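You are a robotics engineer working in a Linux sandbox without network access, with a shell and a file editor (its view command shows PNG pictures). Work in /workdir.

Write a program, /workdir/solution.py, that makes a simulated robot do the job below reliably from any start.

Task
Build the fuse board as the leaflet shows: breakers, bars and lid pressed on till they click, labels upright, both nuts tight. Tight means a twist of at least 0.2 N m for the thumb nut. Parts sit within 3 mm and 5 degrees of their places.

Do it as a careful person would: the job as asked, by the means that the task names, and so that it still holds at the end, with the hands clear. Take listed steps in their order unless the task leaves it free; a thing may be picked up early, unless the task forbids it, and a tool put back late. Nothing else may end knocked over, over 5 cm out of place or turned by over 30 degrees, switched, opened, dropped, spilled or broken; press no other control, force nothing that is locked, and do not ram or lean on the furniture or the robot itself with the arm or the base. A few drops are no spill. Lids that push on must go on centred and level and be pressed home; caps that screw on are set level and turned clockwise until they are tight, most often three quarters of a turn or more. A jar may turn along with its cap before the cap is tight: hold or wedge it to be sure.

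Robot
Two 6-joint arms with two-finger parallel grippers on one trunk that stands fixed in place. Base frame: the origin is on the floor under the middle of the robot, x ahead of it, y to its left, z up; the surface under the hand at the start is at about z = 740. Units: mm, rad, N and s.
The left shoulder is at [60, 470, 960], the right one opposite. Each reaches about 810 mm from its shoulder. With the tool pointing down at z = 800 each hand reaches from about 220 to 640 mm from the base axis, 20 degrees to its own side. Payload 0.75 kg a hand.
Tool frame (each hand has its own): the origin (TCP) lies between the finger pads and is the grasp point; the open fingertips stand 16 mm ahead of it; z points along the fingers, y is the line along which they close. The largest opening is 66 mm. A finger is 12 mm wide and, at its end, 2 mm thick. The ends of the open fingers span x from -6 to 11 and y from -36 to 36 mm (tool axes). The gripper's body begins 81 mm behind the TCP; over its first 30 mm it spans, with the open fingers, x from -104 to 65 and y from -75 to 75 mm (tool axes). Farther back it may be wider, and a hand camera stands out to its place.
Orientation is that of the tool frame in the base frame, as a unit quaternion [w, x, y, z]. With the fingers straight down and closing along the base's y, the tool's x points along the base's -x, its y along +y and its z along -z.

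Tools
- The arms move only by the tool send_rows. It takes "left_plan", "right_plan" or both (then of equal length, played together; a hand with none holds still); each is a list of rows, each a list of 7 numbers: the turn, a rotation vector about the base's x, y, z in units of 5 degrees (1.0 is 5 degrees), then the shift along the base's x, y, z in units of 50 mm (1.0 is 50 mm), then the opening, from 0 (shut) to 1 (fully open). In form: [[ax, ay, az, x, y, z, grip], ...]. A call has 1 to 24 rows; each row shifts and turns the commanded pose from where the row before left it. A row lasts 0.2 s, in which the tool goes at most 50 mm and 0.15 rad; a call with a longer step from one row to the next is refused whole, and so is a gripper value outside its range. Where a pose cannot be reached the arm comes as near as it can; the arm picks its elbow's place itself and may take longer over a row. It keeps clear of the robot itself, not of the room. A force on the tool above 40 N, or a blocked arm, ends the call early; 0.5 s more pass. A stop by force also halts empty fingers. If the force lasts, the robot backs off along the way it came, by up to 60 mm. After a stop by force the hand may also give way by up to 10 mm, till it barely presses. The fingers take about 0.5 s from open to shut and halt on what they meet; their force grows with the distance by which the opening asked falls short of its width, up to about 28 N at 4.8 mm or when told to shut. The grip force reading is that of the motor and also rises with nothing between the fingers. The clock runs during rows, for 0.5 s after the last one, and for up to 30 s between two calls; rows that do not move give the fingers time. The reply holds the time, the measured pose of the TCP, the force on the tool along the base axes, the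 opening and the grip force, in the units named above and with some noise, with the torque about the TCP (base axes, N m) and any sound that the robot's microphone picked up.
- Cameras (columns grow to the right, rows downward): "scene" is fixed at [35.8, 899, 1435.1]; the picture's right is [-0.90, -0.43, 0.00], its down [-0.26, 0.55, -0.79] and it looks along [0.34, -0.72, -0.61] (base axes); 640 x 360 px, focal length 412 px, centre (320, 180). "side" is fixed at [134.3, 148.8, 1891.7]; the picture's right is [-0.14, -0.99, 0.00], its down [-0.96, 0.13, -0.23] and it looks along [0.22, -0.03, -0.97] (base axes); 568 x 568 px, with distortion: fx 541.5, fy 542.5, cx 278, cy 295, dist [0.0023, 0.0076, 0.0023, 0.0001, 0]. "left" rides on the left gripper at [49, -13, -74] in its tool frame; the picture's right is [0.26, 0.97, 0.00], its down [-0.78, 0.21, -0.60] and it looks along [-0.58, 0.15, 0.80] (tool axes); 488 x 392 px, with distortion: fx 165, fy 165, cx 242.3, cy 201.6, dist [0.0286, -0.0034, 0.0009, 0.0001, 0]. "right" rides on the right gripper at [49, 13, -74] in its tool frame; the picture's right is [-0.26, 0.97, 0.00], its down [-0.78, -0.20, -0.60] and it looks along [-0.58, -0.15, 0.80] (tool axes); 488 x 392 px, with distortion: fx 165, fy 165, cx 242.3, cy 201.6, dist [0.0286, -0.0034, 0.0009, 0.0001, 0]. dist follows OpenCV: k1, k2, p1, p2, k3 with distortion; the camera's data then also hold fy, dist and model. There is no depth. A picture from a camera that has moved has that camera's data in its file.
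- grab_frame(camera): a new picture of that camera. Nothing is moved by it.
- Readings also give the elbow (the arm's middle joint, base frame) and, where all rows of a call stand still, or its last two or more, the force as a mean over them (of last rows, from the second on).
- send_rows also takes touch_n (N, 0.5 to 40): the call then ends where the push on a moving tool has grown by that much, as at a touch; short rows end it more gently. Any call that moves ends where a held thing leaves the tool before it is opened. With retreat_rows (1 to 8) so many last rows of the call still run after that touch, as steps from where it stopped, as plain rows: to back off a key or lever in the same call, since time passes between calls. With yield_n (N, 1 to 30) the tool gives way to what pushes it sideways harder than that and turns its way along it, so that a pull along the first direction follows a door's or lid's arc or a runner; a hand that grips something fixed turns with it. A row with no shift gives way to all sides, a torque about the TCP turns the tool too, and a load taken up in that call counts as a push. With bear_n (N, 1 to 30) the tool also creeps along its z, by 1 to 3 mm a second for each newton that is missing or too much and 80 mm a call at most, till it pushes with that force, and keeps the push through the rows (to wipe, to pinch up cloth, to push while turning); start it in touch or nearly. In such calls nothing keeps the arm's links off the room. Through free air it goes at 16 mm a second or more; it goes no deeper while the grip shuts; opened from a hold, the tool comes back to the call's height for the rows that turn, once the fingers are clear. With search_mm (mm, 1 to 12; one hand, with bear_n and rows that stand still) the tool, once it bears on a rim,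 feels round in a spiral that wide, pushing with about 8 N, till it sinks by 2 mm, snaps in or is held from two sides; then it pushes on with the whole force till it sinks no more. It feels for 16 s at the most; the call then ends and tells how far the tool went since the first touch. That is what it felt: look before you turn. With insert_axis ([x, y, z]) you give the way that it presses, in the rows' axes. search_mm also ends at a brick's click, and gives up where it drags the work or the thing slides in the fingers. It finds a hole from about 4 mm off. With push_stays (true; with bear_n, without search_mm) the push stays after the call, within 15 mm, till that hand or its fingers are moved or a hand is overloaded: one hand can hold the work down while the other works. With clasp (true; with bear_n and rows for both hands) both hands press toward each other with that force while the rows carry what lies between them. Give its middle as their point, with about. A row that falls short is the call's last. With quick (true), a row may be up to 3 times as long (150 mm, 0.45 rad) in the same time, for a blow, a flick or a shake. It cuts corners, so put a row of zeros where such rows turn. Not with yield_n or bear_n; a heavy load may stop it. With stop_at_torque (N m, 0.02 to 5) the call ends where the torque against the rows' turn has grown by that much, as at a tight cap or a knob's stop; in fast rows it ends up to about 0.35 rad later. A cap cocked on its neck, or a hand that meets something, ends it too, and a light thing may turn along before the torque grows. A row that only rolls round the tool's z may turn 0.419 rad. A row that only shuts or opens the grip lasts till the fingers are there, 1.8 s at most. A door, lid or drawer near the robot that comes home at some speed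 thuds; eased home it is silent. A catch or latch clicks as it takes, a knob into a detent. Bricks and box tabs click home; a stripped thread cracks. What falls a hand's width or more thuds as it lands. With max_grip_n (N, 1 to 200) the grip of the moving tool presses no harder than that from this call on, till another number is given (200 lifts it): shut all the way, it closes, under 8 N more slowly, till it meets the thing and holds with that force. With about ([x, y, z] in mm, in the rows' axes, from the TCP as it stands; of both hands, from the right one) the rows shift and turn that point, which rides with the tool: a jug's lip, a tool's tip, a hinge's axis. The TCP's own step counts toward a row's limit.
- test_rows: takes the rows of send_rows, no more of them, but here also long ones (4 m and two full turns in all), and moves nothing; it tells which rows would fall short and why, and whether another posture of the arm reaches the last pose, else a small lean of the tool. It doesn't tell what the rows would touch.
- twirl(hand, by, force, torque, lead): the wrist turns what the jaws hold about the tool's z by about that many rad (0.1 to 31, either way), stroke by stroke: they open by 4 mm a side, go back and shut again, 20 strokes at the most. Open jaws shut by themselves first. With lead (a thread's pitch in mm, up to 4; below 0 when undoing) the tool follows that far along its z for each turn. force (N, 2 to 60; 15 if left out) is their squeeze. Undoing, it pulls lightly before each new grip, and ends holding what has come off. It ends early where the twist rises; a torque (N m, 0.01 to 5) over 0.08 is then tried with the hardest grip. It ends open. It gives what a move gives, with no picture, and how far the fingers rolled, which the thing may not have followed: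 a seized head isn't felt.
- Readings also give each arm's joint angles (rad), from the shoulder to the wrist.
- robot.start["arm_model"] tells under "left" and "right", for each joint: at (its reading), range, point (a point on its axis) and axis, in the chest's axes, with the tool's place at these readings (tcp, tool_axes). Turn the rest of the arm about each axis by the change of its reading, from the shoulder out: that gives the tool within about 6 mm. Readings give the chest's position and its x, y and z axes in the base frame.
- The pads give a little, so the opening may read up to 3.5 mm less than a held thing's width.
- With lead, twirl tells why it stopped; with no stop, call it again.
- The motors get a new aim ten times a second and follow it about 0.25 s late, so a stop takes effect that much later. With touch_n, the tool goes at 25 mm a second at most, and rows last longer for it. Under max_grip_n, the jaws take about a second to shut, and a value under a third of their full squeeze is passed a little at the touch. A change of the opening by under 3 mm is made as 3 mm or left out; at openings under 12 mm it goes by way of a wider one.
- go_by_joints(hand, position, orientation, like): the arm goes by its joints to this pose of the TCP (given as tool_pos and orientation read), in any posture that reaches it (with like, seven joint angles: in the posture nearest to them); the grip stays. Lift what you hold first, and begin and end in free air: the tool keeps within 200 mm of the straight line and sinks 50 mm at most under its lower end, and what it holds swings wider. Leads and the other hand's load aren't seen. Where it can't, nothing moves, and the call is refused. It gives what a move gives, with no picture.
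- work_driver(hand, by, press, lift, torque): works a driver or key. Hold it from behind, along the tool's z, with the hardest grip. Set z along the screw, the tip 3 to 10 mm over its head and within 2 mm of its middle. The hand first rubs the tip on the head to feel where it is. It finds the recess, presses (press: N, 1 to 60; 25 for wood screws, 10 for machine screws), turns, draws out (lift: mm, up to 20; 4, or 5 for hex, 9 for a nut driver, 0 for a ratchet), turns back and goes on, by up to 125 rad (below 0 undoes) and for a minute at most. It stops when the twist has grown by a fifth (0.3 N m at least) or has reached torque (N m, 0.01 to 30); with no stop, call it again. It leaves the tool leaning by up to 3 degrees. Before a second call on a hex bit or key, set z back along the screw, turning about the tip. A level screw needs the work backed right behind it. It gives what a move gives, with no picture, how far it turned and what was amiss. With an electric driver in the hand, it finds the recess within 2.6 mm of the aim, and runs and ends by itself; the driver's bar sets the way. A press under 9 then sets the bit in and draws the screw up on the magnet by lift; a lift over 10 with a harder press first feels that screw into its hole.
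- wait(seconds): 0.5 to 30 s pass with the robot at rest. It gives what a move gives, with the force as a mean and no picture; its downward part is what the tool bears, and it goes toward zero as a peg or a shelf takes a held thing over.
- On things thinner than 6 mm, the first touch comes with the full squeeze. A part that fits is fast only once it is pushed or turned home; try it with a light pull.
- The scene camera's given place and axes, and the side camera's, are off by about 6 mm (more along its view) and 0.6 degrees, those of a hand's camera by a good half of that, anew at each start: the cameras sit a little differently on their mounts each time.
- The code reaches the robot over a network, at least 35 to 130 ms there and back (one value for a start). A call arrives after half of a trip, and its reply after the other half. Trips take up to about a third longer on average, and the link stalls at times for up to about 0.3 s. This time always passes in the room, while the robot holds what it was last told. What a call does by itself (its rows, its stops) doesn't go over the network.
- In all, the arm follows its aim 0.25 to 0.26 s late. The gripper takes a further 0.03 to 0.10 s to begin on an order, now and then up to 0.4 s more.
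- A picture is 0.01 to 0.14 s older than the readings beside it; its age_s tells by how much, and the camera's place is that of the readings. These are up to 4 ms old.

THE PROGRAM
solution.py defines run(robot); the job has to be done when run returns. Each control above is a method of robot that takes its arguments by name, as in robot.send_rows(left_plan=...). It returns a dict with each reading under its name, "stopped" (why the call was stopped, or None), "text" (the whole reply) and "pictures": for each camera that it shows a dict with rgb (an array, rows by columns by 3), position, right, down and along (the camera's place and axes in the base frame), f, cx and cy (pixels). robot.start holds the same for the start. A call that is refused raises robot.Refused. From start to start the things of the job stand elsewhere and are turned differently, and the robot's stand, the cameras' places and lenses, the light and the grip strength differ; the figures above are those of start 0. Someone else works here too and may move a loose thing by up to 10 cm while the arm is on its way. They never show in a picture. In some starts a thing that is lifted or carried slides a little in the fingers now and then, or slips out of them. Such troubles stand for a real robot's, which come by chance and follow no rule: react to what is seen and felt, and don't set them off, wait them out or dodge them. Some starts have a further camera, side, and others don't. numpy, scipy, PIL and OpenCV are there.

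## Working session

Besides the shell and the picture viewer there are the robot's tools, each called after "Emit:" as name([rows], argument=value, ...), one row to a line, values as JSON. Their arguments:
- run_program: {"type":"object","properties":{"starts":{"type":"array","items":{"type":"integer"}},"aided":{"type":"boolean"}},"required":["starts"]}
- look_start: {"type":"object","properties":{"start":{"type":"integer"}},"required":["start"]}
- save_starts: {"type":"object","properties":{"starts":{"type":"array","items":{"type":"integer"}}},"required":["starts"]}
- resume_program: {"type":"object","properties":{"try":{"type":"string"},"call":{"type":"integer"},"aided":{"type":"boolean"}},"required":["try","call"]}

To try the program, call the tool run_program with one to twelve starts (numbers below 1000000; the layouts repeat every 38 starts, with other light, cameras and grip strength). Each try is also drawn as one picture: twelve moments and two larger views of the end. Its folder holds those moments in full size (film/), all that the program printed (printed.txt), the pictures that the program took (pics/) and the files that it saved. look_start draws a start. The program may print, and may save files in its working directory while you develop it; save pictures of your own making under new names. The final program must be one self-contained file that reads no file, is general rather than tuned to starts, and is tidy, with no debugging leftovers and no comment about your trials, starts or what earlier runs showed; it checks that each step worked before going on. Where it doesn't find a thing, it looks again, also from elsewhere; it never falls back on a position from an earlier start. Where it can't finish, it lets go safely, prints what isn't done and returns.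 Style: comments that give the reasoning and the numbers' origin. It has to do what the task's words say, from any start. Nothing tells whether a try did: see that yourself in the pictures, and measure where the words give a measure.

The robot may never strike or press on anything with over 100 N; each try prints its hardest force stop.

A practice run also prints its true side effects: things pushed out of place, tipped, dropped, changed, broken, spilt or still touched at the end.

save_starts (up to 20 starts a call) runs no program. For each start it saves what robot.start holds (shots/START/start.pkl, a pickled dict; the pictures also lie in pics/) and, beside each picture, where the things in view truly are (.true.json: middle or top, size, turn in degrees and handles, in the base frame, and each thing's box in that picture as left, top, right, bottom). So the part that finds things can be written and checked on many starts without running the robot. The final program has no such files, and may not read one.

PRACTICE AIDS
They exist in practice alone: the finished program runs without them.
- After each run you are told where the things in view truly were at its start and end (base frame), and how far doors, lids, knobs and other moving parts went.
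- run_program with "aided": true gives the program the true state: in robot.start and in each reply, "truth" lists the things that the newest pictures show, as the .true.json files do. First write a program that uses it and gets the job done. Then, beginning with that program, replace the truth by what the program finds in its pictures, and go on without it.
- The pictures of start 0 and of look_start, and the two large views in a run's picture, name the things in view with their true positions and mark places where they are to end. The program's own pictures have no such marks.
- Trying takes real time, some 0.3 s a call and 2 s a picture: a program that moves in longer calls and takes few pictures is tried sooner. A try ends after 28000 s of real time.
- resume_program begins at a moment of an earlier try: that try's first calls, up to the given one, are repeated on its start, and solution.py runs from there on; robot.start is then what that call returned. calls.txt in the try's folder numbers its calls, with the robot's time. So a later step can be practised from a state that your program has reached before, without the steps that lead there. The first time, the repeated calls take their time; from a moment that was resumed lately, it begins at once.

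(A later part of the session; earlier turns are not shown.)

```bash
cd /workdir; sed -n 1,128p src/25_parts.py; cat dev/zoom.py dev/ovs.py
```

```text
# ---------------------------------------------------------------- the things of the job
# All places are given in the housing's frame: its origin is in the middle of the housing's underside, on the
# mat; x points away from the robot, y to its left. A part's own frame is that of its seat, with the origin in
# the middle of its underside. The sizes (mm) were measured by fitting these shapes to hand camera pictures.

FLOOR, WALL_TOP, SILL, BOSS_TOP, STUD_TOP = 4, 28, 8, 20, 73
STUDS, NOTCHES, SOCKETS = (122, -122), (70, 0, -70), (48, -48)
NOTCH_X, SOCKET_X, TROUGH_X, TROUGH_FLOOR = -85.3, 63.7, -50.4, 29
MAT = (-232, 106.6), (-404, 463), (-8, 0)
TABLE = (-271, 420), (-566, 640), (-38, -8)
NOSE_TOP, COVER_TOP, FIN_X = 67.3, 34.4, 54.8
NUT_WIDTH, NUT_HEIGHT, COLLAR, WHEEL = 25.3, 17, 5, np.array([0, 0, 11])


def both(span):
    return span, (-span[1], -span[0])


def fence(xs, ys, zs, thick, colour):
    """Four walls whose outsides span xs and ys."""
    return [box((xs[0], xs[0] + thick), ys, zs, colour), box((xs[1] - thick, xs[1]), ys, zs, colour),
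            box(xs, (ys[0], ys[0] + thick), zs, colour), box(xs, (ys[1] - thick, ys[1]), zs, colour)]


def housing_pieces():
    front, ends = (-87, -83.7), [140] + [y + side for y in NOTCHES for side in (11.6, -11.6)] + [-140]
    trough = (TROUGH_X - 8.6, TROUGH_X + 8.6), (-85.7, 85.7)
    pieces = [box(174, 280, (0, FLOOR), 'white'), box((83.7, 87), 280, (0, WALL_TOP), 'white'),
              box(front, 280, (0, SILL), 'white'), box(35.6, 180.8, (FLOOR, 11.4), 'steel'),
              box(*trough, (FLOOR, TROUGH_FLOOR), 'white'), *fence(*trough, (TROUGH_FLOOR, 37.3), 2.5, 'white')]
    pieces += [box(front, ends[k:k + 2], (0, WALL_TOP), 'white') for k in (0, 2, 4, 6)]
    pieces += [box(174, ys, (0, WALL_TOP), 'white') for ys in both((136.7, 140))]
    pieces += [box(39.2, ys, (FLOOR, 21.2), 'black') for ys in both((90.4, 97.6))]
    for y in STUDS:
        pieces += [rod(0, y, 18, (FLOOR, BOSS_TOP), 'white'), rod(0, y, 6, (BOSS_TOP, STUD_TOP), 'white')]
    for y, colour in zip(SOCKETS, ('blue', 'green')):
        pieces += fence((SOCKET_X - 10, SOCKET_X + 10), (y - 31, y + 31), (FLOOR, 12.8), 2, colour)
    return pieces


def module_pieces(slots, colour):
    """A module for the rail, whose slots are 18 mm apart. Its label is on the far side, its lever on the near."""
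    width = 18 * slots - 1.5
    pieces = [box(80.7, width, (7.4, 47.3), 'white'), box(44.2, width, (47.3, NOSE_TOP), colour)]
    pieces += [box(xs, width, (0, 7.4), 'white') for xs in both((18.3, 40.35))]
    if colour != 'grey':
        pieces += [box((-13.4, -6.4), width - 4, (NOSE_TOP, 75.7), 'black'),
                   box((7.9, 18.3), width - 0.3, (NOSE_TOP, NOSE_TOP + 0.1), 'white', solid=False)]
    return pieces


def bar_pieces(colour):
    return ([box(14, 55.3, (0, 26.8), colour), box(8.6, 53, (26.8, 33.4), 'brass')]
            + [rod(0, 10.3 * k, 5.9, (34.2, 34.3), 'white', solid=False) for k in range(-2, 3)])


def cover_pieces():
    plate = (COVER_TOP - 2.5, COVER_TOP)
    pieces = [box(174, ys, plate, 'white') for ys in both((90.3, 139.8))]
    pieces += [box(xs, 279.6, plate, 'white') for xs in both((23.3, 87))]
    pieces += fence((-87, 87), (-139.8, 139.8), (0, COVER_TOP), 3, 'white')
    pieces += fence((-25.8, 25.8), (-92.8, 92.8), (COVER_TOP, 39.5), 2.5, 'white')
    pieces += [box(xs, 61.7, (COVER_TOP, 47.6), 'white') for xs in both((FIN_X - 4.2, FIN_X + 4.2))]
    return pieces + [rod(0, y, 7.4, (COVER_TOP - 1, COVER_TOP + 0.1), 'hole', solid=False) for y in STUDS]


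def comb_pieces():
    copper = (22.6, 23.8)
    return ([box(9.8, 163, (0, 22.6), 'white'), box(8, 161, copper, 'copper')]
            + [box((4, 21.1), (y - 3.6, y + 3.6), copper, 'copper') for y in range(-63, 64, 18)])


def nut_pieces():
    """A knurled wheel on a collar. Its thread catches only with the collar down."""
    return [rod(0, 0, NUT_WIDTH, (COLLAR, NUT_HEIGHT), 'mirror'),
            rod(0, 0, NUT_WIDTH - 0.2, (COLLAR - 0.1, NUT_HEIGHT + 0.1), 'brass', solid=False),
            rod(0, 0, 14.3, (0, COLLAR), 'brass'), rod(0, 0, 7.8, (-0.1, COLLAR), 'hole', solid=False),
            rod(0, 0, 5.6, (COLLAR, NUT_HEIGHT + 0.2), 'hole', solid=False)]


def leaflet_pieces():
    """Room, in steps, for an A3 card that leans back by 30 degrees; the origin is in the middle of its foot."""
    return [box((10 * k, 200), 480, (0, 17 * (k + 1)), 'white') for k in range(15)]


def finger_pieces(side):
    """A finger in the tool's frame, with y counted from its pad."""
    def slab(*levels):
        return np.array([(x, side * y, z) for xs, ys, z in levels for x in xs for y in ys], float), 'black', True
    waist = (-20.7, 17.8), (5, 23.1), -35
    return ([slab(((-2.35, 7.55), (0, 1.4), 15.75), waist)],
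            [slab(waist, ((-28.5, 18), (6.5, 24), -57)), box(41, (7 * side, 24.5 * side), (-85, -56), 'black'),
             rod(17, -48, 22, (3.5 * side, 25.5 * side), 'black', axis=1)])


MODULES = {'main': (2, 'red'), 'trip': (2, 'yellow'), 'orange': (1, 'orange'), 'blue': (1, 'blue'),
           'green': (1, 'green'), 'blank': (1, 'grey')}
SHAPES = {
    'housing': Shape(housing_pieces(), 3.5), 'leaflet': Shape(leaflet_pieces(), 100),
    'mat': Shape([box(*MAT, 'mat')], 8), 'table': Shape([box(*TABLE, 'wood')], 10),
    **{kind: Shape(module_pieces(*sort), 2) for kind, sort in MODULES.items()},
    'neutral': Shape(bar_pieces('blue'), 2), 'earth': Shape(bar_pieces('green'), 2),
    'grommet': Shape([box(xs, 28.5, (0, 22.4), 'black') for xs in both((2.4, 6.3))]
                     + [box(4.8, 22, (3, 22.4), 'black')], 1.5),
    'sleeve': Shape([rod(0, 0, 15.8, (0, 39.8), 'black'), rod(0, 0, 9.3, (-0.1, 39.9), 'hole', solid=False)], 1.5),
    'nut': Shape(nut_pieces(), 1.5), 'comb': Shape(comb_pieces(), 2.5), 'cover': Shape(cover_pieces(), 4),
    'lid': Shape([box(57.3, 191.2, (0, 24), 'smoke')], 4),
    # The robot keeps its hands some 25 mm off its trunk, whose top is at z = 833.
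    'trunk': Shape([box((-300, 208), 1240, (0, 862), 'black')], 200),
    'clutter': Shape([box(1000, 1500, (0, 90), 'black')], 200),
    'palm': Shape([box(46, 150, (-111, -81), 'black')], 20),
    **{('blade', side): Shape(finger_pieces(side)[0], 2) for side in (1, -1)},
    **{('knuckle', side): Shape(finger_pieces(side)[1], 20) for side in (1, -1)},
}


def slot(first, slots=1):
    """The seat of a module on the rail, whose slots are counted from the left."""
    return pose(p=(0, 81 - 18 * (first - 1) - 9 * (slots - 1), FLOOR))


# The leaflet's steps in their order: each part with its seat.
SEATS = [*[('grommet', pose(p=(NOTCH_X, y, SILL - 3))) for y in NOTCHES],
         *[(kind, pose(p=(SOCKET_X, y, FLOOR))) for kind, y in zip(('neutral', 'earth'), SOCKETS)],
         ('main', slot(1, 2)), ('trip', slot(3, 2)), ('orange', slot(5)), ('blue', slot(6)), ('blue', slot(7)),
         ('green', slot(8)), ('green', slot(9)), ('blank', slot(10)), ('comb', pose(p=(TROUGH_X, 0, TROUGH_FLOOR))),
         *[('sleeve', pose(p=(0, y, BOSS_TOP))) for y in STUDS], ('cover', pose(p=(0, 0, WALL_TOP))),
         *[('nut', pose(p=(0, y, WALL_TOP + COVER_TOP))) for y in STUDS], ('lid', pose(p=(0, 0, WALL_TOP + COVER_TOP)))]
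"zoom.py run:n:cx:cy:half[:raw] ... (coordinates in raw pixels)"
import sys,cv2,pickle,vw,numpy as np
ims=[];C={}
for a in sys.argv[1:]:
    r,n,x,y,h,*raw=a.split(':');n,x,y,h=map(int,(n,x,y,h))
    if raw:
        if r not in C: C[r]={e[0]:e[4].get('pic') for e in pickle.load(open(f'/workdir/runs/{r}/log.pkl','rb'))}
        im=cv2.resize(cv2.imdecode(C[r][n]['rgb'],1),None,fx=2,fy=2,interpolation=cv2.INTER_CUBIC)
    else: im=cv2.imread('/workdir/runs/%s/ov/%04d.jpg'%(r,n))[...,::-1]
    im=np.pad(im,((600,600),(600,600),(0,0)))[600+2*y-int(1.6*h):600+2*y+int(1.6*h),600+2*x-2*h:600+2*x+2*h]
    ims.append(cv2.resize(np.ascontiguousarray(im),(480,384),interpolation=cv2.INTER_AREA if h>120 else cv2.INTER_CUBIC))
vw.sheet(ims,'a',3,1,[a.split(':')[1] for a in sys.argv[1:]])
"ovs.py run n1,n2.. [x0 y0 x1 y1] : sheet of overlays"
import sys,cv2,vw
r=sys.argv[1];ns=sys.argv[2].split(',');b=[int(a) for a in sys.argv[3:7]] or [0,0,976,784];w=b[2]-b[0]
cols=3 if len(ns)>4 else 2 if len(ns)>1 else 1
vw.sheet([cv2.imread('/workdir/runs/%s/ov/%04d.jpg'%(r,int(n)))[b[1]:b[3],b[0]:b[2],::-1] for n in ns],'a',cols,min(1470/cols/w,2.5),ns)
```

```bash
cd /workdir; ./py dev/ovs.py 018_start205 481,488,495,502; awk '$1>=500 && $1<=575' runs/018_start205/out.txt | grep -v "recover\|!!" | cut -c1-200
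```

```text
 500     line err [-0.2 -0.5 -3.6] 
 500  pick comb left cost 14 at [-149.7 -157.4    4.4] tilt 55 w 7 pad [13.   9.  25.2] lean 33 > 22 to [-50.8   1.8  35. ] True
 502    look l fixed 0.57 hand [-0.9  0.3 -0.3] comb 388/499 moved [ 2.4 -3.1  0.1][-0.1 -0.1 -0.1] 
 503     line err [ 0.4 -1.5  0.5] 
 504     line err [-1.1 -3.7  4.2] 
 505     line err [-1.1 -4.1  3. ] 
 507     line err [-1.   4.  -9.7] 
 507  pick comb left cost 18 at [-147.4 -160.6    4.4] tilt 55 w 7 pad [13.  -9.  25.2] lean 18 > 38 to [-50.8   1.8  35. ] True
 509    look l fixed 0.68 hand [1.1 0.  0.5] comb 335/400 moved [ 4.6 -2.1 -0. ][0.  0.1 1.6] 
 510     line err [ 2.5  0.9 -2.7] 
 511     line err [ 5.9 -4.4 16.2] 
 512     line err [ 6.1 -4.9 16.2] 
 514     line err [-1.8 -0.8 -4.9] 
 514  pick comb left cost 17 at [-142.8 -162.6    4.4] tilt 55 w 7 pad [13.   9.  25.2] lean 33 > 23 to [-50.8   1.8  35. ] True
 516    look l fixed 0.57 hand [-1.1  0.  -0.5] comb 389/502 moved [ 2.7 -4.7  0.1][-0.  -0.1 -0.3] 
 517     line err [-0.  -3.6  4.1] 
 518     line err [-1.5 -4.8  7. ] 
 519     line err [-1.2 -4.4  4. ] 
 521     line err [  1.7   4.7 -10. ] 
 521  pick comb left cost 20 at [-140.1 -167.3    4.5] tilt 55 w 7 pad [13.  -9.  25.2] lean 25 > 30 to [-50.8   1.9  35. ] True
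 523    look l fixed 0.64 hand [ 1.1 -0.3  0.2] comb 311/365 moved [ 4.4 -1.5 -0. ][0.  0.  1.6] 
 524     line err [ 2.4  0.5 -0.3] 
 525     line err [ 5.1 -5.6 15.6] 
 526     line err [ 5.1 -5.5 15.4] 
 528     line err [ 0.4  0.4 -4.2] 
 528  pick comb left cost 17 at [-135.7 -168.8    4.5] tilt 55 w 7 pad [13.  -9.  25.2] lean 40 > 15 to [-50.8   1.8  35. ] True
 530    look l fixed 0.70 hand [0.4 0.2 0.5] comb 258/301 moved [ 2.6 -2.5 -0. ][-0.  -0.  -0.2] 
 531     line err [ 1.   0.6 -0.1] 
 532     line err [ 6.1 -4.  13.6] 
 533     line err [ 6.  -4.3 13.5] 
 535     line err [ 0.3  0.4 -5.6] 
 535  pick comb left cost 18 at [-133.1 -171.4    4.5] tilt 55 w 7 pad [13.  -9.  25.2] lean 40 > 15 to [-50.7   1.7  35. ] True
 537    look l fixed 0.71 hand [ 0.  -0.1  0.1] comb 253/300 moved [ 3.  -3.8 -0. ][-0.  -0.   0.8] 
 538     line err [ 1.1 -0.6  0.4] 
 539     line err [ 1.9 -4.   9.1] 
 540     line err [ 0.6 -4.2  7.8] 
 542     line err [ 5.1  3.2 -5.2] 
 542  pick comb left cost 20 at [-130.1 -175.2    4.4] tilt 55 w 7 pad [13.  -9.  25.2] lean 40 > 15 to [-50.7   1.7  35. ] True
 544    look l fixed 0.72 hand [-0.5 -0.2 -0.2] comb 259/304 moved [ 4.2 -2.8 -0. ][-0.  -0.   4.2] 
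 545     line err [-0.4 -1.1  0.5] 
 546     line err [ 2.8 -4.3 10.4] 
 547     line err [ 1.6 -4.5  8.5] 
 549     line err [ 2.3  3.5 -5.6] 
 549  pick comb left cost 22 at [-125.9 -178.     4.4] tilt 55 w 7 pad [13.  -9.  25.2] lean 33 > 23 to [-50.7   1.6  35. ] True
 551    look l fixed 0.61 hand [-0.8  0.6 -0.6] comb 355/478 moved [ 4.6 -1.8  0. ][ 0.  -0.   4.7] 
 552     line err [2.  0.3 0.4] 
 553     line err [-1.7 -3.1  5.8] 
 554     line err [-1.8 -3.9  4.5] 
 556     line err [-1.1  1.2 -8.6] 
 556  pick comb right cost 22 at [-121.3 -179.8    4.5] tilt 55 w 7 pad [13.  -9.  25.2] lean 40 > 15 to [-178.1 -103.6    0. ] False
 559    look r fixed 0.72 hand [ 0.9 -0.4  0.1] comb 295/334 moved [ 2.1 -0.  -0. ][0.  0.  1.8] 
 560     line err [ 0.4 -1.8  0.3] 
 561     line err [0.6 3.6 6.9] 
 562     line err [-0.7  4.3  4.7] 
 564     line err [ 2.3 -4.4  1.3] 
 564  pick comb right cost 22 at [-119.2 -179.8    4.5] tilt 55 w 7 pad [13.  -9.  25.2] lean 18 > 38 to [-136.3  -67.2    0. ] False
 566    look r fixed 0.68 hand [-1.3  0.2 -0.7] comb 404/471 moved [3.5 0.8 0. ][0. 0. 3.] 
 567     line err [-0.2 -0.2  0.1] 
 568     line err [-0.1  2.5  8.8] 
 569     line err [-0.3  2.8  8.2] 
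 571     line err [ 2.  -3.  -2.2] 
 571 == slide housing [  7.2 -32.4  -0. ] t 941 [('nut', array([ -60. , -451. ,    0.6]))]
 571   slid, left [  7.2 -32.4  -0. ] yaw 0.3 housing [-0.2  1.6 -0. ][ 0. -0. -0.] table [  6.8 -37.3   0.3][ 0.  -0.  -0.5]
```

View /workdir/v/a.png

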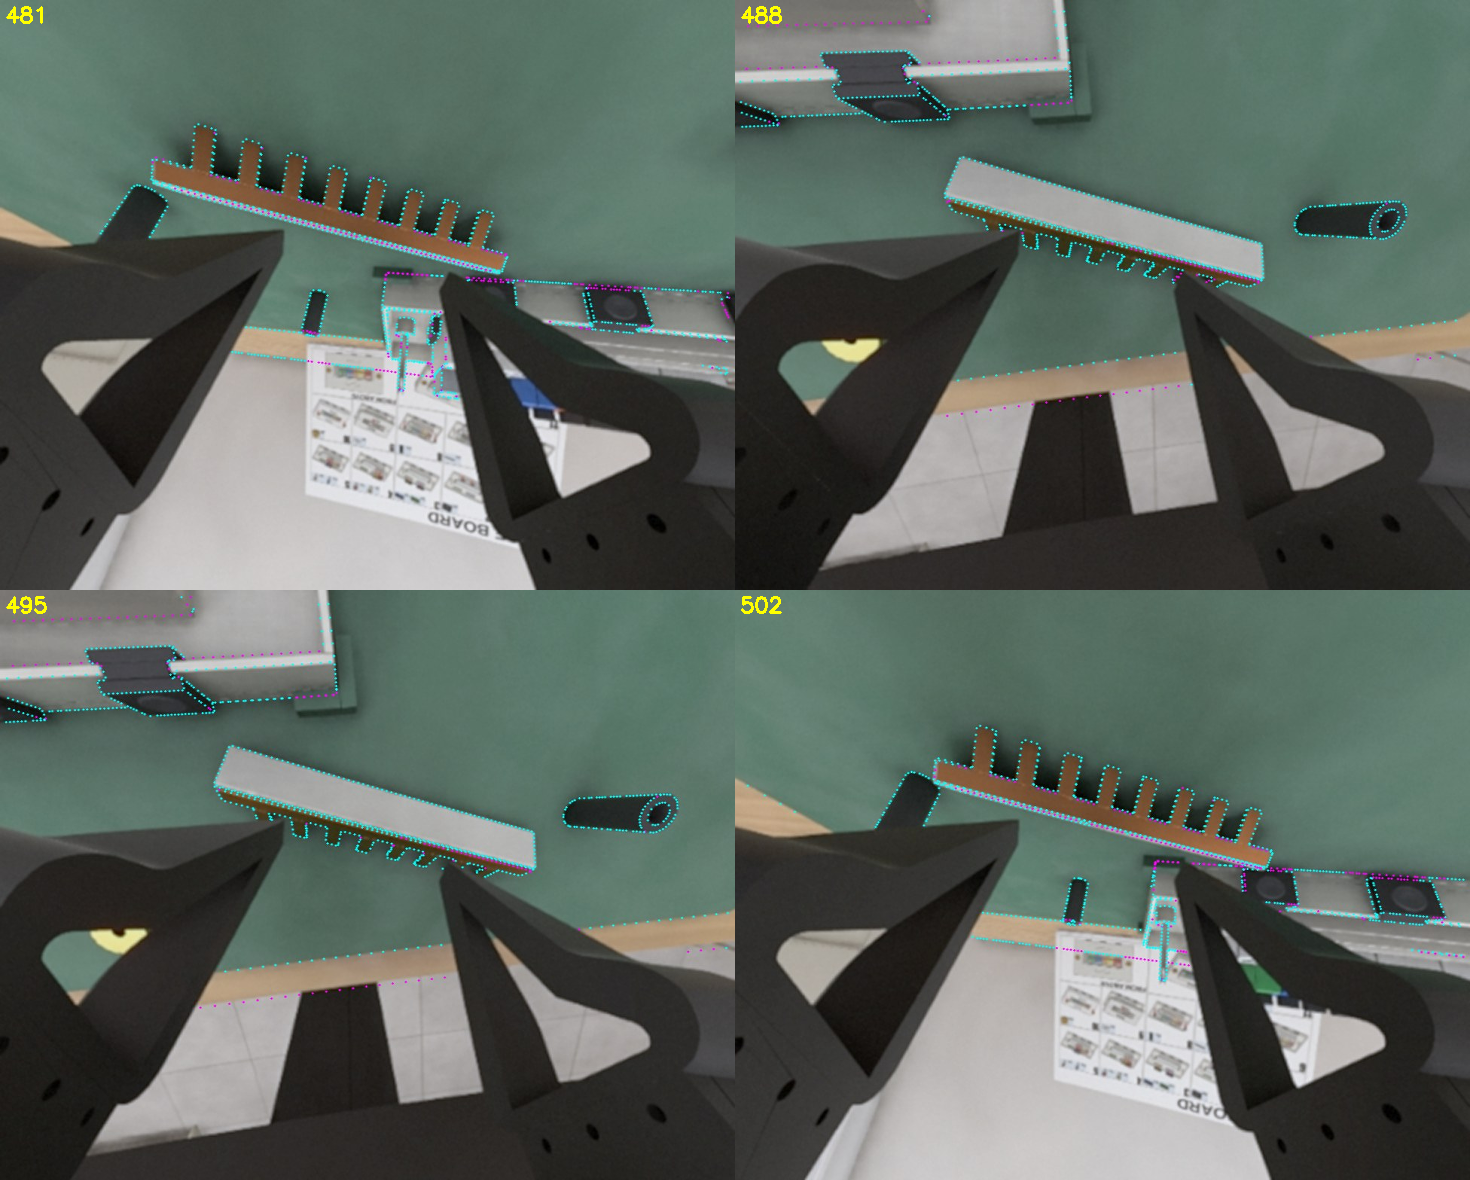

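```bash
cd /workdir; awk '$1>=500 && $1<=660' runs/018_start206/out.txt | grep -v "line err\|recover" | cut -c1-200 | head -130; grep "^ *[0-9]* base" runs/018_start206/out.txt
```

```text
 500     holds 14.9 32.7
 500   put
 502    look r fixed 0.64 hand [ 0.6 -0.6 -0.2] sleeve 44/55 moved [ 1.1 -1.3 -0.5][ 0.1 -0.   0. ] 
 502     hold [-0.9  0.   0.2][-0.1  0.2 -0.1]  
 506  pick sleeve left cost 9 at [-208.8 -100.4   20. ] tilt 0 w 16 pad [ 0.  0. 30.] lean 8 > 7 to [ -0.5 122.7  22. ] True
 509    look l fixed 0.74 hand [-0.5 -0.9  0.8] sleeve 53/59 moved [ 0.4  1.5 -0. ][-0.1 -0.1 -4.7] 
 512     holds 14.3 32.8
 514    look l fixed 0.70 hand [ 0.2  0.8 -1.2] sleeve 45/53 moved [-0.3  1.1 -1.4][-0.1  0.2 -0.1]  part [ 0.3  0.8 76.4][-0.1 -0.   0.1]
 514     hold [-0.5  0.2  0.1][-0.2  0.3 -0. ]  
 516    look l fixed 0.73 hand [ 0.1  0.2 -0.1] sleeve 46/54 moved [ 0.   0.2 -0.5][-0.2 -0.2 -0.1]  part [ 0.2  0.6 62.3][-0.3 -0.2  0.1]
 516     hold [-0.1  0.   0.3][0.  0.3 0.1]  
 522   inserted False
 523    look l fixed 0.74 hand [-0.3 -0.1  0.1] sleeve 38/50 moved [ 0.1 -0.3 -0.1][-0.  -1.  -0.7] 
 523   lies_in True [ 0.6  0.  -0.3][-0.  -1.3 -0.1]
 523 == sleeve t 854 wall 1419 wait 1227 pics 103
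 523  pick sleeve right cost 10 at [ 104.  -387.3   19.4] tilt 1 w 16 pad [ 0.   2.5 30. ] lean 22 > 23 to [  -1.1 -121.2   21.9] True
 526    look r fixed 0.63 hand [-0.4  2.1  0. ] sleeve 30/50 moved [-0.6  0.5  0. ][-0.  -0.1  0.4] 
 529     holds 14.6 33.1
 531    look r fixed 0.69 hand [ 1.4 -0.9  1. ] sleeve 45/54 moved [ 1.6 -0.9  0.3][-0.1 -0.2 -0. ]  part [ 3.5 -0.3 75.7][ 0.3 -0.4 -0.3]
 531     hold [-0.2  0.1  0.7][-0.1 -0.1 -0.1]  
 533    look r fixed 0.71 hand [-0.1 -0.1  0.2] sleeve 48/54 moved [-0.1 -0.2  0.1][-0.1 -0.1  0. ]  part [ 0.3  0.5 58.7][ 0.1 -0.1 -0.2]
 533     hold [-0.1  0.   0.1][-0.2 -0.1 -0.1]  
 540   inserted False
 541    look r fixed 0.74 hand [ 0.  -0.  -0.4] sleeve 41/48 moved [-0.2 -0.5 -0.4][-0.2  0.6  0.4] 
 541     take sleeve False [ 161.8 -262.1    0. ] share 0.43 of 1 tilt 90 gain 491/208 [-1.6  1.9 -0. ][ 0.   0.  -5.6]
 541     take sleeve False [ 162.5 -279.7    0. ] share 0.13 of 1 tilt 90 gain 401/216 [-1.  -3.3  0. ][-0.   0.  -1.9]
 541     take sleeve False [ 160.4 -263.4   12. ] share 0.06 of 1 tilt 0 gain 187/140 [ 0.  0. -0.][ 0. -0.  0.]
 541     take sleeve False [ 161.5 -262.    12. ] share 0.07 of 1 tilt 0 gain 153/152 [ 1.1  1.2 -0. ][-0.   0.   0.1]
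 541     take sleeve False [ 160.6 -259.3    0. ] share 0.47 of 1 tilt 90 gain 467/199 [ 0.   1.3 -0. ][-0.  -0.  -0.5]
 541     take sleeve False [ 160.7 -279.2    0. ] share 0.09 of 1 tilt 90 gain 374/195 [-2.4 -2.9  0. ][-0.  -0.   0.2]
 541     take sleeve False [ 164.  -264.9   12. ] share 0.09 of 1 tilt 0 gain 170/148 [ 0.6  0.7 -0. ][-0.  0. -0.]
 541     take sleeve False [ 163.9 -264.5   12. ] share 0.08 of 1 tilt 0 gain 159/152 [ 0.9  1.  -0. ][-0.  0. -0.]
 541     take sleeve True [ 163.8 -268.6    0. ] share 0.41 of 1 tilt 90 gain 516/223 [ 0.2 -0.  -0. ][ 0.   0.  -4.4]
 541   lies_in False [ 165.  -147.4  -39.7][  -4.   112.8 -107.9]
 541  pick sleeve right cost 38 at [ 163.8 -268.6    0. ] tilt 90 w 40 pad [ 0.   0.  19.9] lean 38 > 8 to [ -93.7 -208.7    8. ] False
 544    look r fixed 0.65 hand [-0.4 -0.4 -0.7] sleeve 0/59 moved [-1.2 -0.4  0. ][-0. -0. -1.] 
 544     take sleeve False [ 224.2 -257.4    0. ] share 0.26 of 1 tilt 90 gain 232/429 [-1.8 -1.7 -0. ][-0.  -0.   2.5]
 544     take sleeve False [ 228.1 -256.8    0. ] share 0.28 of 1 tilt 90 gain 223/442 [ 1.8 -1.2 -0. ][ 0.  -0.   2.6]
 544     take sleeve False [ 216.7 -258.3    0. ] share 0.28 of 1 tilt 90 gain 231/426 [-2.9 -0.5 -0. ][ 0.  -0.   2.2]
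 544 !! sleeve: the sleeve is not where it was
 544   seek
 546    look r fixed 0.68 hand [-0.  -0.9 -0.4]  
 548    look r fixed 0.67 hand [-0.1  1.3  0.4]  
 548   seek
 550     sync r [-2.1 -1.6 -6.8]
 551    look r fixed 0.65 hand [-0.  -1.2 -0.7]  
 553    look r fixed 0.66 hand [-0.   0.9  0.4]  
 555    look r fixed 0.66 hand [-0.2  0.9  0.4]  
 557    look r fixed 0.63 hand [-0.4  0.3  0.9]  
 559    look r fixed 0.78 hand [ 1.4 -1.3 -0.6]  
 561    look r fixed 0.69 hand [-1.1  0.9  0.2]  
 563    look r fixed 0.65 hand [ 0.6  0.2 -0.3]  
 565    look r fixed 0.69 hand [ 0.8 -0.2  0.1]  
 568    look l fixed 0.77 hand [-0.8  0.5 -1. ]  
 568     take sleeve False [ 49.3 -28.1  19.1] share 0.29 of 1 tilt 108 gain 111/485 [ 2.4 -3.3  0.1][0.2 0.3 0.5]
 570    look l fixed 0.67 hand [ 0.6 -1.7  2.8]  
 573    look r fixed 0.64 hand [-0.2  1.2  0.7]  
 573     take sleeve True [   8.9 -123.7   28.7] share 0.53 of 1 tilt 14 gain 197/111 [-3.4  0.1  2.8][-1.5 -1.3  0. ]
 573  pick sleeve right cost 14 at [   8.9 -123.7   28.7] tilt 14 w 16 pad [ 0.  0. 30.] lean 57 > 45 to [  -1.2 -121.1   21.9] True
 575    look r fixed 0.75 hand [ 1.5 -2.   0.2] sleeve 6/25 moved [-1.3  0.2 -1.4][-0.1  0.  -0.7] 
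 575     take sleeve False [ -74.7 -115.6   12.1] share 0.42 of 1 tilt 90 gain 383/468 [1.9 0.2 0. ][ 0.  -0.   0.9]
 575     take sleeve False [ -74.6 -118.5   12.1] share 0.43 of 1 tilt 90 gain 396/434 [ 2.1 -2.   0. ][ 0.  -0.   1.2]
 575     take sleeve False [ -74.6 -117.6   12.1] share 0.43 of 1 tilt 90 gain 403/449 [ 2.  -0.7  0. ][-0.  0.  1.]
 575     take sleeve False [235.5   7.1  -0.1] share 0.30 of 1 tilt 90 gain 177/328 [-4.3 -3.7 -0.1][ 0.1 -0.  -2.3]
 575     take sleeve False [ -74.7 -115.5   12.1] share 0.41 of 1 tilt 90 gain 376/466 [2.2 0.2 0. ][ 0.   0.  -0.4]
 575     take sleeve False [ -74.7 -117.9   12.1] share 0.43 of 1 tilt 90 gain 403/446 [ 2.1 -0.7  0. ][-0.  0. -0.]
 575 !! sleeve: the sleeve is not where it was
 575   seek
 577    look r fixed 0.79 hand [-1.1  0.8 -0.2]  
 579    look r fixed 0.77 hand [ 0.5 -0.4  0.3]  
 579     take sleeve False [222.    7.3   0.1] share 0.29 of 1 tilt 90 gain 214/518 [5.3 4.5 0.1][ 0.  -0.   3.9]
 579     take sleeve False [218.2   9.7   0.1] share 0.29 of 1 tilt 90 gain 274/512 [2.7 3.5 0.1][0.  0.  4.7]
 579   seek
 581    look r fixed 0.79 hand [-0.5  0.4 -0.3]  
 583    look r fixed 0.70 hand [ 0.6 -0.  -0.1]  
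 585    look r fixed 0.75 hand [0.2 0.4 0.7]  
 587    look r fixed 0.71 hand [-0.6 -0.8 -0.8]  
 589    look r fixed 0.74 hand [0.6 0.1 0.4]  
 591    look r fixed 0.70 hand [-0.4  0.4 -0.1]  
 594    look l fixed 0.76 hand [-1.7  0.5 -3.1]  
 596    look l fixed 0.78 hand [1.3 0.1 1.8]  
 596     take sleeve False [  10.1 -106.8   24.1] share 0.34 of 1 tilt 0 gain 128/241 [1.2 1.2 0. ][-0.   0.1  0.8]
 598    look l fixed 0.77 hand [-0.9 -0.5 -0.1]  
 598     take sleeve False [   9.4 -107.7   24. ] share 0.38 of 1 tilt 0 gain 176/199 [-0.7 -1.1 -0. ][-0.1 -0.1 -1.5]
 598     take sleeve True [231.5 -46.5   0.1] share 0.45 of 1 tilt 90 gain 367/444 [ 1.7 -3.1  0. ][-0.  0.  0.]
 598   make_room
 598   revisit
 600     sync l [1.6 1.6 0.8]
 601    look l fixed 0.57 hand [-0.7 -0.2 -0.9] sleeve 24/40 moved [1.8 1.5 1. ][-1.5  0.5  4.8] 
 601     take sleeve False [233.4 -45.1   1.1] share 0.47 of 1 tilt 88 gain 156/313 [ 0.1 -0.1 -0. ][ 0.  -0.   1.8]
 601     take sleeve False [239.1 -28.2   0. ] share 0.57 of 1 tilt 90 gain 377/311 [-1.4  0.1 -0. ][-0. -0. -1.]
 601     take sleeve False [241.2 -21.9  -0. ] share 0.52 of 1 tilt 90 gain 342/308 [-1.4  1.7 -0.1][ 0.1 -0.  -8.9]
 601  pick lid left cost 0 at [-167.6  319.9   12.3] tilt 0 w 57 pad [ 0.  0. 14.] lean 15 > 15 to [-87.7 217.3   0. ] False
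 603    look l fixed 0.71 hand [ 1.1  0.3 -0.2] lid 34/47 moved [-0.  -0.1  0. ][-0. -0.  0.] 
 606     holds 56.7 33.4
 606   put
 608    look l fixed 0.61 hand [-0.7  0.   0.2] lid 25/35 moved [-1.   0.3 -0. ][-0.1 -0.3  0.1] 
 608     hold [0.3 0.3 0.3][ 0.  -0.4 -0.1]  
 612   make_room
 612   revisit
 614    look l fixed 0.51 hand [-0.3  0.4 -1.8] sleeve 23/41 moved [ 0.5  1.5 -1.2][-0.5 -1.1 -1.5] 
 614     take sleeve False [209.4 -58.1  -0. ] share 0.27 of 1 tilt 90 gain 205/323 [-1.6  2.2 -0.1][ 0.  -0.  -0.9]
 614     take sleeve False [214.2 -58.5   0. ] share 0.24 of 1 tilt 90 gain 177/324 [ 1.9  3.  -0. ][ 0. -0. -1.]
 614 !! sleeve: the sleeve is not where it was
 614   seek
 616    look l fixed 0.52 hand [ 0.1 -0.2  1.5]  
 618    look l fixed 0.72 hand [ 0.4  0.2 -0.2]  
 618     take sleeve False [60.6  6.6 46.5] share 0.29 of 1 tilt 92 gain 749/380 [-0.9  0.7 -1.8][ 9.1 -0.7  1.1]
 618     take sleeve False [56.9 -5.5 34.4] share 0.26 of 1 tilt 58 gain 532/328 [-0.7  1.1 -0.5][ 2.  -1.1  0.4]
 618     take sleeve False [ 49.5 -46.3  33.2] share 0.34 of 1 tilt 32 gain 395/288 [0.3 0.7 0. ][7.3 3.5 0.8]
 618     take sleeve False [ 55.6 -47.1  49.5] share 0.30 of 1 tilt 102 gain 188/343 [-1.7 -0.8  5.2][ 5.1  1.  -3.6]
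 618     take sleeve False [59.7  1.8 43.6] share 0.29 of 1 tilt 79 gain 649/368 [-0.4 -2.5  1.1][-1.4  0.1  1.9]
 618     take sleeve False [61.3  2.8 48. ] share 0.30 of 1 tilt 55 gain 435/369 [ 1.1 -0.4  8.8][-10.8   5.9  13.7]
 618     take sleeve False [ 52.6 -14.9  37. ] share 0.24 of 1 tilt 79 gain 539/353 [-0.3 -0.6  1.8][-2.  -0.1  1.5]
 618     take sleeve False [ 52.5 -24.7  47.8] share 0.38 of 1 tilt 49 gain 304/346 [-0.2  1.8  5.7][-9.4 -0.4 -0.9]
 618     take sleeve False [61.6  2.8 49.9] share 0.31 of 1 tilt 89 gain 511/418 [-0.3 -2.7  3.4][ 3.1  0.3 -0.8]
 618     take sleeve False [60.4  0.7 46. ] share 0.37 of 1 tilt 77 gain 579/353 [1.3 6.5 4.6][-0.4  2.   8.1]
 618     take sleeve False [54.8  0.3 41.7] share 0.12 of 1 tilt 78 gain 322/362 [-2.9 -2.3  4.2][6.2 3.2 3.4]
 618     take sleeve False [ 58.5 -11.7  31.6] share 0.22 of 1 tilt 74 gain 484/342 [ 0.1 -1.   1.5][-1.3  1.9 -1.8]
 618   seek
 620    look l fixed 0.60 hand [-0.3 -0.3  0.3]  
 622    look l fixed 0.77 hand [ 0.  -0.3 -1. ]  
 622     take sleeve False [231.9 125.    0.1] share 0.26 of 1 tilt 90 gain 387/774 [0.3 0.1 0. ][-0.  0. -3.]
 624    look l fixed 0.78 hand [0.1 0.9 1.4]  
 624     take sleeve False [225.2 -46.    0. ] share 0.23 of 1 tilt 90 gain 515/884 [ 0.  -2.9 -0. ][ 0.1 -0.1 -7.9]
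 624     take sleeve False [223.4 -37.5  -0.1] share 0.24 of 1 tilt 90 gain 507/894 [-1.7  3.4 -0.1][ 0.  -0.  -1.3]
 624     take sleeve False [229.2 -38.8   0.1] share 0.24 of 1 tilt 90 gain 429/874 [3.4 1.9 0. ][ 0.  -0.  -2.4]
 626    look l fixed 0.77 hand [ 0.1 -0.4 -0.8]  
 626     take sleeve False [225.9 -45.9   0. ] share 0.19 of 1 tilt 90 gain 539/868 [ 0.9 -3.2 -0. ][ 0.1 -0.1 -6.6]
 626     take sleeve False [226.8 -45.4   0.1] share 0.18 of 1 tilt 90 gain 510/874 [ 1.9 -2.7  0. ][ 0.  -0.  -3.8]
  21 base [-535.6  -98.1 -749.3] grommet [-62, 213, 12] t0 | grommet [-145, 196, 11] t0 | grommet [-226, 302, 13] t3 | neutral [-200, -52, 7] t90 | earth [-151, -329, 7] t90 | main [21, -375, 17] t90 | trip [-45, -190, 18] t90 | orange [48, -265, 38] t0 | blue [48, -204, 38] t0 | blue [-62, -364, 38] t0 | green [-62, -275, 38] t0 | green [-62, -319, 38] t0 | blank [-150, -421, 6] t99 | comb [-139, 10, 12] t0 | sleeve [48, -307, 20] t0 | sleeve [104, -388, 17] t1 | cover [-14, 408, 26] t0 | nut [-200, -235, 9] t0 | nut [-64, -414, -1] t9 | lid [-167, 320, 12] t1
```

```bash
cd /workdir; ./py dev/ovs.py 018_start206 533,541,573,575; cat src/47_find.py
```

```text
# ---------------------------------------------------------------- finding the parts

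# How far a paint's hue strays, as a share of its brightness. Metals mirror their surroundings.
STRAY = np.array([{'mat': .02, 'smoke': .03, 'wood': .04, 'white': .03, 'grey': .03, 'steel': .04, 'brass': .09,
                   'copper': .09}.get(name, .06) for name in PAINT], np.float32)
# The least and most brightness of a face that looks up and of one that doesn't, as shares of its paint's.
SHADES = np.log([[{'brass': (.4, 1.7), 'copper': (.55, 1.5), 'mat': (.55, 1.2), 'smoke': (.8, 1.15),
                   'black': (.4, 1.7)}.get(name, (.68, 1.3)) for name in PAINT],
                 [{'brass': (.3, 1.3), 'smoke': (.65, 1.05), 'black': (.25, 1.2)}.get(name, (.3, .95))
                  for name in PAINT]]).astype(np.float32)
# The ways in which a part can rest on the flat, as turns from upright.
UPRIGHT, ON_SIDE, ON_BACK = [np.eye(3)], [rot(X * np.pi / 2), rot(X * -np.pi / 2)], [rot(X * np.pi)]
ON_END = [rot(Y * np.pi / 2), rot(Y * -np.pi / 2)]
# A comb that has tipped over rests on its spine's edge and the tips of its teeth.
ON_TEETH = [rot(Y * 54 * DEG)]
RESTS = {'grommet': UPRIGHT + ON_END[:1], 'neutral': UPRIGHT + ON_END[:1], 'earth': UPRIGHT + ON_END[:1],
         'sleeve': UPRIGHT + ON_SIDE[:1], 'nut': UPRIGHT, 'cover': UPRIGHT, 'lid': UPRIGHT,
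         'comb': UPRIGHT + ON_END[1:] + ON_TEETH, **{kind: UPRIGHT + ON_SIDE for kind in MODULES}}
# And those that a part only comes to by a fall.
MISHAPS = {'grommet': ON_SIDE[:1], 'neutral': ON_SIDE[:1] + ON_BACK, 'earth': ON_SIDE[:1] + ON_BACK, 'sleeve': [],
           'nut': ON_SIDE[:1] + ON_BACK, 'cover': [], 'lid': ON_END[:1], 'comb': ON_BACK,
           **{kind: ON_END for kind in MODULES}}
# The paint by which each kind is first picked out.
TELLTALE = {'grommet': 'black', 'neutral': 'blue', 'earth': 'green', 'sleeve': 'black', 'nut': 'brass',
            'comb': 'copper', 'cover': 'white', 'lid': 'smoke', **{k: sort[1] for k, sort in MODULES.items()}}
# Poses that look much like a part's true one: a module turned about, the comb off by a tooth, the lid off along.
HALF_TURN = pose(rot(Z * np.pi))
LOOK_ALIKES = {'comb': [pose(p=Y * y) for y in (-18, 18)], 'lid': [pose(p=Y * y) for y in (-10, 10)],
               **{kind: [HALF_TURN] for kind in MODULES if kind != 'blank'}}
# The large and plain come first, so that a small part isn't seen in a piece or a shadow of another.
TIERS = (['cover'], ['main', 'trip', 'orange', 'blue', 'green'], ['blank'], ['comb', 'neutral', 'earth'], ['nut'],
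         ['grommet', 'sleeve'], ['lid'])
# A gain or loss in likelihood below this may come from a sliver at the edge of a picture.
CLEAR_GAIN = 100
# The doubt about a part that rests on level ground.
RESTING = spreads((3, 3, 0.3), (0.5, 0.5, 5))
# A true find mostly shows over 0.6 of its edges, a false one under 0.5. Less is put up with at last.
BARS = 0.6, 0.52, 0.4


def edge_share(part, agreement):
    """The share of a part's edges that was found. Those of the clear lid are faint, so it is given more."""
    share = agreement[1] / (agreement[0] + 10)
    return share / 2 + 0.35 if part.kind == 'lid' else share


class Relief:
    """The height of the table and of some things on it, on a grid of 1 mm that reaches from trunk to leaflet."""

    def __init__(self, things):
        self.corner = np.array([-440, -640])
        self.map = np.full((760, 1320), MAT[2][0], np.float32)
        pieces = [place(thing.T, corners) for thing in things
                  for corners, solid in zip(thing.shape.corners, thing.shape.solid) if solid]
        for corners in sorted(pieces, key=lambda corners: corners[:, 2].max()):
            outline = cv2.convexHull(((corners[:, :2] - self.corner)[:, ::-1] * 16).astype(np.int32))
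            cv2.fillConvexPoly(self.map, outline, corners[:, 2].max(), cv2.LINE_4, 4)

    def cells(self, points):
        return tuple(np.clip(points[..., k] - self.corner[k] + 0.5, 0, self.map.shape[k] - 1).astype(np.int32)
                     for k in (0, 1))

    def under(self, points):
        return self.map[self.cells(points)]

    def footing(self, shape, poses):
        """Points on a shape and the ground under them, 2 mm inward: a part may lie right beside a step."""
        points = place(poses, shape.skin)
        return points, self.under(points + 2 * unit((place(poses, shape.middle)[..., None, :] - points) * (1, 1, 0)))

    def level(self, shape, poses):
        return np.ptp(self.footing(shape, poses)[1], axis=-1) < 1

    def settle(self, shape, rests, poses):
        """Poses let down till the shape touches. On level ground it also falls into the nearest way of resting."""
        ups = np.array(rests)[:, 2]
        up = np.einsum('kij,kj->ki', poses[:, :3, :3], ups[(poses[:, 2, :3] @ ups.T).argmax(1)])
        turn = unit(np.cross(up, Z)) * (np.arccos(np.clip(up[:, 2], -1, 1)) * self.level(shape, poses))[:, None]
        poses = nudged(poses @ pose(p=shape.middle), np.c_[0 * turn, turn]) @ pose(p=-shape.middle)
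        points, ground = self.footing(shape, poses)
        return shifted(poses, Z * (ground - points[..., 2]).max(-1)[:, None])


def pixel_worth(depth):
    """A close view tells more than a far one, but far less than its many pixels would have it."""
    return np.minimum(depth / 250, 1) ** 1.5


class Evidence:
    """For every second pixel of a view: the log likelihood of each paint, on a face that looks up or not."""

    def __init__(self, view):
        self.view, self.layers = view, {}
        grid = np.stack(np.meshgrid(np.arange(0, view.width, 2), np.arange(0, view.height, 2)), -1)
        self.columns, self.slopes = grid.shape[1], view.slopes(grid)
        self.pixels = view.image[::2, ::2].reshape(-1, 3)
        self.burnt = (view.raw[::2, ::2].max(2) > 245).ravel()
        self.likely = np.stack([self.likelihood(paint, k) for k, paint in enumerate(RGB)], 1)
        # What lies beyond the known things may have any colour. So may a nut's side, where it mirrors the ground.
        self.likely[:, COLOUR['none']] = -1
        self.likely[:, COLOUR['mirror']] = np.maximum(self.likely[:, COLOUR['brass']], [[-2], [-1]])
        self.bare = self.likely[:, COLOUR['smoke']].copy()
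        # The lid lets half of the light through.
        self.over_wood = self.likelihood(RGB[COLOUR['smoke']] + (RGB[COLOUR['wood']] - RGB[COLOUR['mat']]) / 2,
                                         COLOUR['smoke'])

    def likelihood(self, paint, k):
        along, bright = self.pixels @ unit(paint), norm(self.pixels, axis=1)
        stray = (STRAY[k] + 0.1 * self.burnt).astype(np.float32)
        hue = (bright ** 2 - along ** 2) / (2.5 + stray * bright) ** 2
        shade = np.log((along + 1) / norm(paint))
        low, high = SHADES[:, k, :1], SHADES[:, k, 1:]
        beyond = (np.maximum(low - shade, 0) + np.maximum(shade - high, 0)) / 0.15
        # A paint that strays further claims each colour less. A few pixels fit nothing: glints, print, edges.
        return np.log(np.exp(-0.5 * (hue + beyond ** 2)) * (0.04 / stray) + 0.04)

    def layer(self, thing, T):
        """The pixels that a thing covers at a pose in the camera's frame, with its depth and paint at each."""
        depth, who, colour, normal = trace([(thing, T)], self.slopes)
        hit = np.flatnonzero(who == 0)
        return hit, depth[hit], colour[hit] + len(RGB) * (normal[hit] @ self.view.T[2, :3] < 0.7)

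    def explain(self, things):
        """Notes the depth of the known things and how well their paints fit, pixel by pixel."""
        count = len(self.slopes)
        self.depth, paint = np.full(count, np.inf, np.float32), np.zeros(count, int)
        for thing, T in self.view.cast_of(things):
            if thing not in self.layers or np.abs(self.layers[thing][0] - T).max() > 0.002:
                self.layers[thing] = T, *self.layer(thing, T)
            _, hit, depth, paints = self.layers[thing]
            nearer = depth < self.depth[hit]
            self.depth[hit[nearer]], paint[hit[nearer]] = depth[nearer], paints[nearer]
            if thing.kind == 'table':
                self.likely[:, COLOUR['smoke']] = np.where(paint == COLOUR['wood'], self.over_wood, self.bare)
        self.fits = self.likely.reshape(-1, count)[paint, np.arange(count)]

    def judge(self, thing):
        """How much better the picture is explained with a part than without, and the area that it shows; then
        both for its telltale paint alone."""
        hit, depth, paints = self.layer(thing, inv(self.view.T) @ thing.T)
        worth = 4 * pixel_worth(depth) * (depth < self.depth[hit] + 1)
        better = worth * (self.likely.reshape(-1, len(self.fits))[paints, hit] - self.fits[hit])
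        telling = paints % len(RGB) == COLOUR[TELLTALE[thing.kind]]
        return better.sum(), worth.sum(), better @ telling, worth @ telling

    def weigh(self, shape, poses):
        """The same for a shape at many poses, roughly: from the spots on its faces."""
        T = (inv(self.view.T) @ poses).astype(np.float32)
        gain, shown = np.zeros((2, len(T)))
        middle = place(T, shape.middle)
        reach = shape.radius * self.view.f[0] / np.maximum(middle[:, 2], 1)
        some = np.flatnonzero((middle[:, 2] > 10) & self.view.shows(self.view.pixels(middle), -1.5 * reach))
        T, turns = T[some], T[some, :3, :3].swapaxes(1, 2)
        spots = shape.spots.astype(np.float32) @ turns + T[:, None, :3, 3]
        slant = -dot(shape.facing.astype(np.float32) @ turns, spots)
        which, spot = np.nonzero((slant > 0) & (spots[..., 2] > 10))
        spots, slant = spots[which, spot], slant[which, spot]
        pixels = self.view.pixels(spots)
        inside = self.view.shows(pixels, 1.5)
        u, v = (pixels / 2 + 0.5).astype(int).T * inside
        index = v * self.columns + u
        area = (shape.areas[spot] * slant * self.view.f[0] ** 2 / spots[:, 2] ** 3
                * (inside & (spots[:, 2] < self.depth[index] + 3)))
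        aside = (poses[some, 2, :3] @ shape.facing.T)[which, spot] < 0.7
        better = self.likely[aside.astype(int), shape.tints[spot], index] - self.fits[index]
        worth = area * pixel_worth(spots[:, 2])
        gain[some], shown[some] = np.bincount(which, worth * better, len(T)), np.bincount(which, worth, len(T))
        return gain, shown

    def seeds(self, colour, count):
        """Rays through pixels that this paint fits better than the known things do, and where they meet those."""
        better = self.likely[:, COLOUR[colour]].max(0) - self.fits
        better = cv2.erode(better.reshape(-1, self.columns), np.ones((2, 2))).ravel()
        some = np.flatnonzero((better > 1) & np.isfinite(self.depth) & (self.depth > 95))
        some = dice.permutation(some)[:count]
        rays = np.c_[self.slopes[some], np.ones(len(some))] @ self.view.T[:3, :3].T
        return rays, self.view.T[2, 3] + rays[:, 2] * self.depth[some]


class Search:
    """Seeks parts in some views by their paint, among the things that are known."""

    def __init__(self, scene, evidence, fallen=False):
        self.scene, self.evidence, self.relief = scene, evidence, Relief(scene.built)
        self.rests = {kind: RESTS[kind] + MISHAPS[kind] * fallen for kind in RESTS}

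    def explain(self, things):
        for e in self.evidence:
            e.explain(things)

    def weigh(self, kind, poses):
        return sum(np.array(e.weigh(SHAPES[kind], poses)) for e in self.evidence)

    def judge(self, thing):
        return sum(np.array(e.judge(thing)) for e in self.evidence)

    def trials(self, kind, count):
        """Resting poses that put a spot of the kind's telltale paint on a pixel of that paint."""
        shape, poses = SHAPES[kind], [np.zeros((0, 4, 4))]
        marks = shape.spots[shape.tints == COLOUR[TELLTALE[kind]]]
        for e in self.evidence:
            rays, grounds = e.seeds(TELLTALE[kind], count)
            if not len(rays):
                continue
            rays, grounds = (np.repeat(a, min(count // len(a), 30), 0) for a in (rays, grounds))
            R = spin(2, dice.uniform(0, 7, len(rays))) @ dice.choice(self.rests[kind], len(rays))
            T = pose(R, Z * (np.clip(grounds, -8, 80) - (R @ shape.hull.T)[:, 2].min(1))[:, None])
            mark, eye = place(T, dice.choice(marks, len(rays))[:, None])[:, 0], e.view.T[:3, 3]
            poses.append(shifted(T, eye + rays * ((mark[:, 2] - eye[2]) / rays[:, 2])[:, None] - mark))
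        poses = np.vstack(poses)
        x, y, _ = place(poses, shape.middle).T
        return poses[(x > TABLE[0][0] - 10) & (x < 240) & (y > TABLE[1][0]) & (y < TABLE[1][1])]

    def polish(self, kind, poses):
        """The resting pose near the given ones that explains the pictures best."""
        shape, rests = SHAPES[kind], self.rests[kind]
        centre, back = pose(p=shape.middle), pose(p=-shape.middle)

        def settle(middles):
            return self.relief.settle(shape, rests, middles @ back) @ centre

        def score(middles):
            # Of two poses that fit alike, the one that tips less is the likelier.
            gain, shown = self.weigh(kind, middles @ back)
            return gain - 0.15 * shown * np.arccos(np.clip(middles[:, 2, :3] @ np.array(rests)[:, 2].T, -1, 1)).min(1)

        tip, step = min(10, 300 / shape.radius), 3 + shape.radius / 15
        middles = climb(score, settle(poses @ centre), spreads((step, step, 0), (tip, tip, 14)), 3, 10, 14, settle)
        return climb(score, middles[:30], spreads((2.5, 2.5, 0), (tip, tip, 5)), 4, 5, 20, settle)[0] @ back

    def offers(self, kind, places):
        """Poses for a part of this kind at so many likely places."""
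        shape, found = SHAPES[kind], []
        poses = self.trials(kind, 2000 // (len(self.evidence) + 1) + 400)
        if len(poses):
            poses = poses[np.argsort(-self.weigh(kind, poses)[0])]
        for _ in range(places):
            if not len(poses):
                break
            near = norm(place(poses - poses[0], shape.middle), axis=1) < max(0.55 * shape.radius, 24)
            # Each way of resting is tried by itself, or the first to fit well would crowd out a better one.
            rest = (poses[:, 2, :3] @ np.array(self.rests[kind])[:, 2].T).argmax(1)
            found += [Thing(kind, self.polish(kind, poses[near & (rest == k)][:40])) for k in np.unique(rest[near])]
            poses = poses[~near]
        return found

    def mark(self, thing):
        """How good a find is, or zero if it is none. A clean fit counts for more than a wide one."""
        gain, shown, telling, painted = self.judge(thing)
        if gain < max(0.5 * shown, CLEAR_GAIN) or telling < 0.3 * painted or self.overlaps(thing.shape, thing.T):
            return 0
        return gain * np.sqrt(gain / shown)

    def overlaps(self, shape, T):
        """Whether a shape at T would reach deep into another thing, or lie under one."""
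        core = place(T, shape.middle + 0.6 * (shape.spots - shape.middle))
        above = place(T, shape.middle) + np.outer(np.arange(0, 40, 2), Z)
        return any((thing.shape.outside(place(inv(thing.T), points)) < 0).mean() > most
                   for thing in self.scene.things for points, most in ((core, 0.15), (above, 0)))

    def likeliest(self, part):
        """A part's pose, or a look-alike of it if that fits the paints better; the edges fit both."""
        poses = [part.T] + [part.T @ slip for slip in LOOK_ALIKES.get(part.kind, [])]
        return max(poses, key=lambda T: self.judge(Thing(part.kind, T))[0])

    def fit(self, part, T):
        """Puts a part at a rough pose and makes that exact by its edges. Returns the share of them that is there."""
        belief, level = self.scene.belief, self.relief.level(part.shape, T)
        part.local, part.parent = T, self.scene.bench
        for _ in range(3):
            belief.admit(part, RESTING if level else spreads(3, 8))
            edges = belief.fit([e.view for e in self.evidence], self.scene.things, [part], 8, 4)
            T, part.local = part.local, self.likeliest(part)
            if np.allclose(T, part.local):
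                break
        belief.loosen(part, spreads((1, 1, 0.2), (0.3, 0.3, 2)) if level else spreads(2, 3))
        return edge_share(part, sum(e.agreement(part) for e in edges))

    def take(self, part, poses, least):
        """Puts a part at the one of some rough poses that fits best, if well enough. Tells whether it did."""
        belief, found = self.scene.belief, []
        before = belief.memory()
        for T in poses:
            belief.recall(before)
            found.append((self.fit(part, T), belief.memory()))
        share, after = max(found, key=lambda entry: entry[0])
        belief.recall(after if share >= least else before)
        if share < least:
            part.local = None
        return share >= least

    def tumbled(self, nut):
        """All the ways in which a nut may rest where it is."""
        R = np.vstack([UPRIGHT, ON_BACK, spin(2, np.arange(0, 360, 20) * DEG) @ ON_SIDE[0]])
        return self.relief.settle(nut.shape, self.rests['nut'], pose(R, place(nut.T, WHEEL) - R @ WHEEL))

    def find(self, parts, bars=BARS):
        """Places those of the lost parts that the pictures show."""
        for kinds, least in itertools.product(TIERS, bars):
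            waiting = [part for part in parts if part.kind in kinds and part.local is None]
            if not waiting:
                continue
            self.explain(self.scene.things)
            offers = []
            for kind in sorted({part.kind for part in waiting}):
                offers += self.offers(kind, 1 + sum(TELLTALE[part.kind] == TELLTALE[kind] for part in waiting))
            for mark, offer in sorted(((self.mark(o), o) for o in offers), key=lambda entry: -entry[0]):
                part = next((part for part in waiting if part.kind == offer.kind and part.local is None), None)
                # The board has paint and edges of all sorts, so a find on it has to fit better.
                bar = least + 0.12 * (self.relief.under(offer.middle) > 1)
                if part and mark and self.mark(offer) > 0.5 * mark and self.take(part, [offer.T], bar):
                    self.explain(self.scene.things)
```

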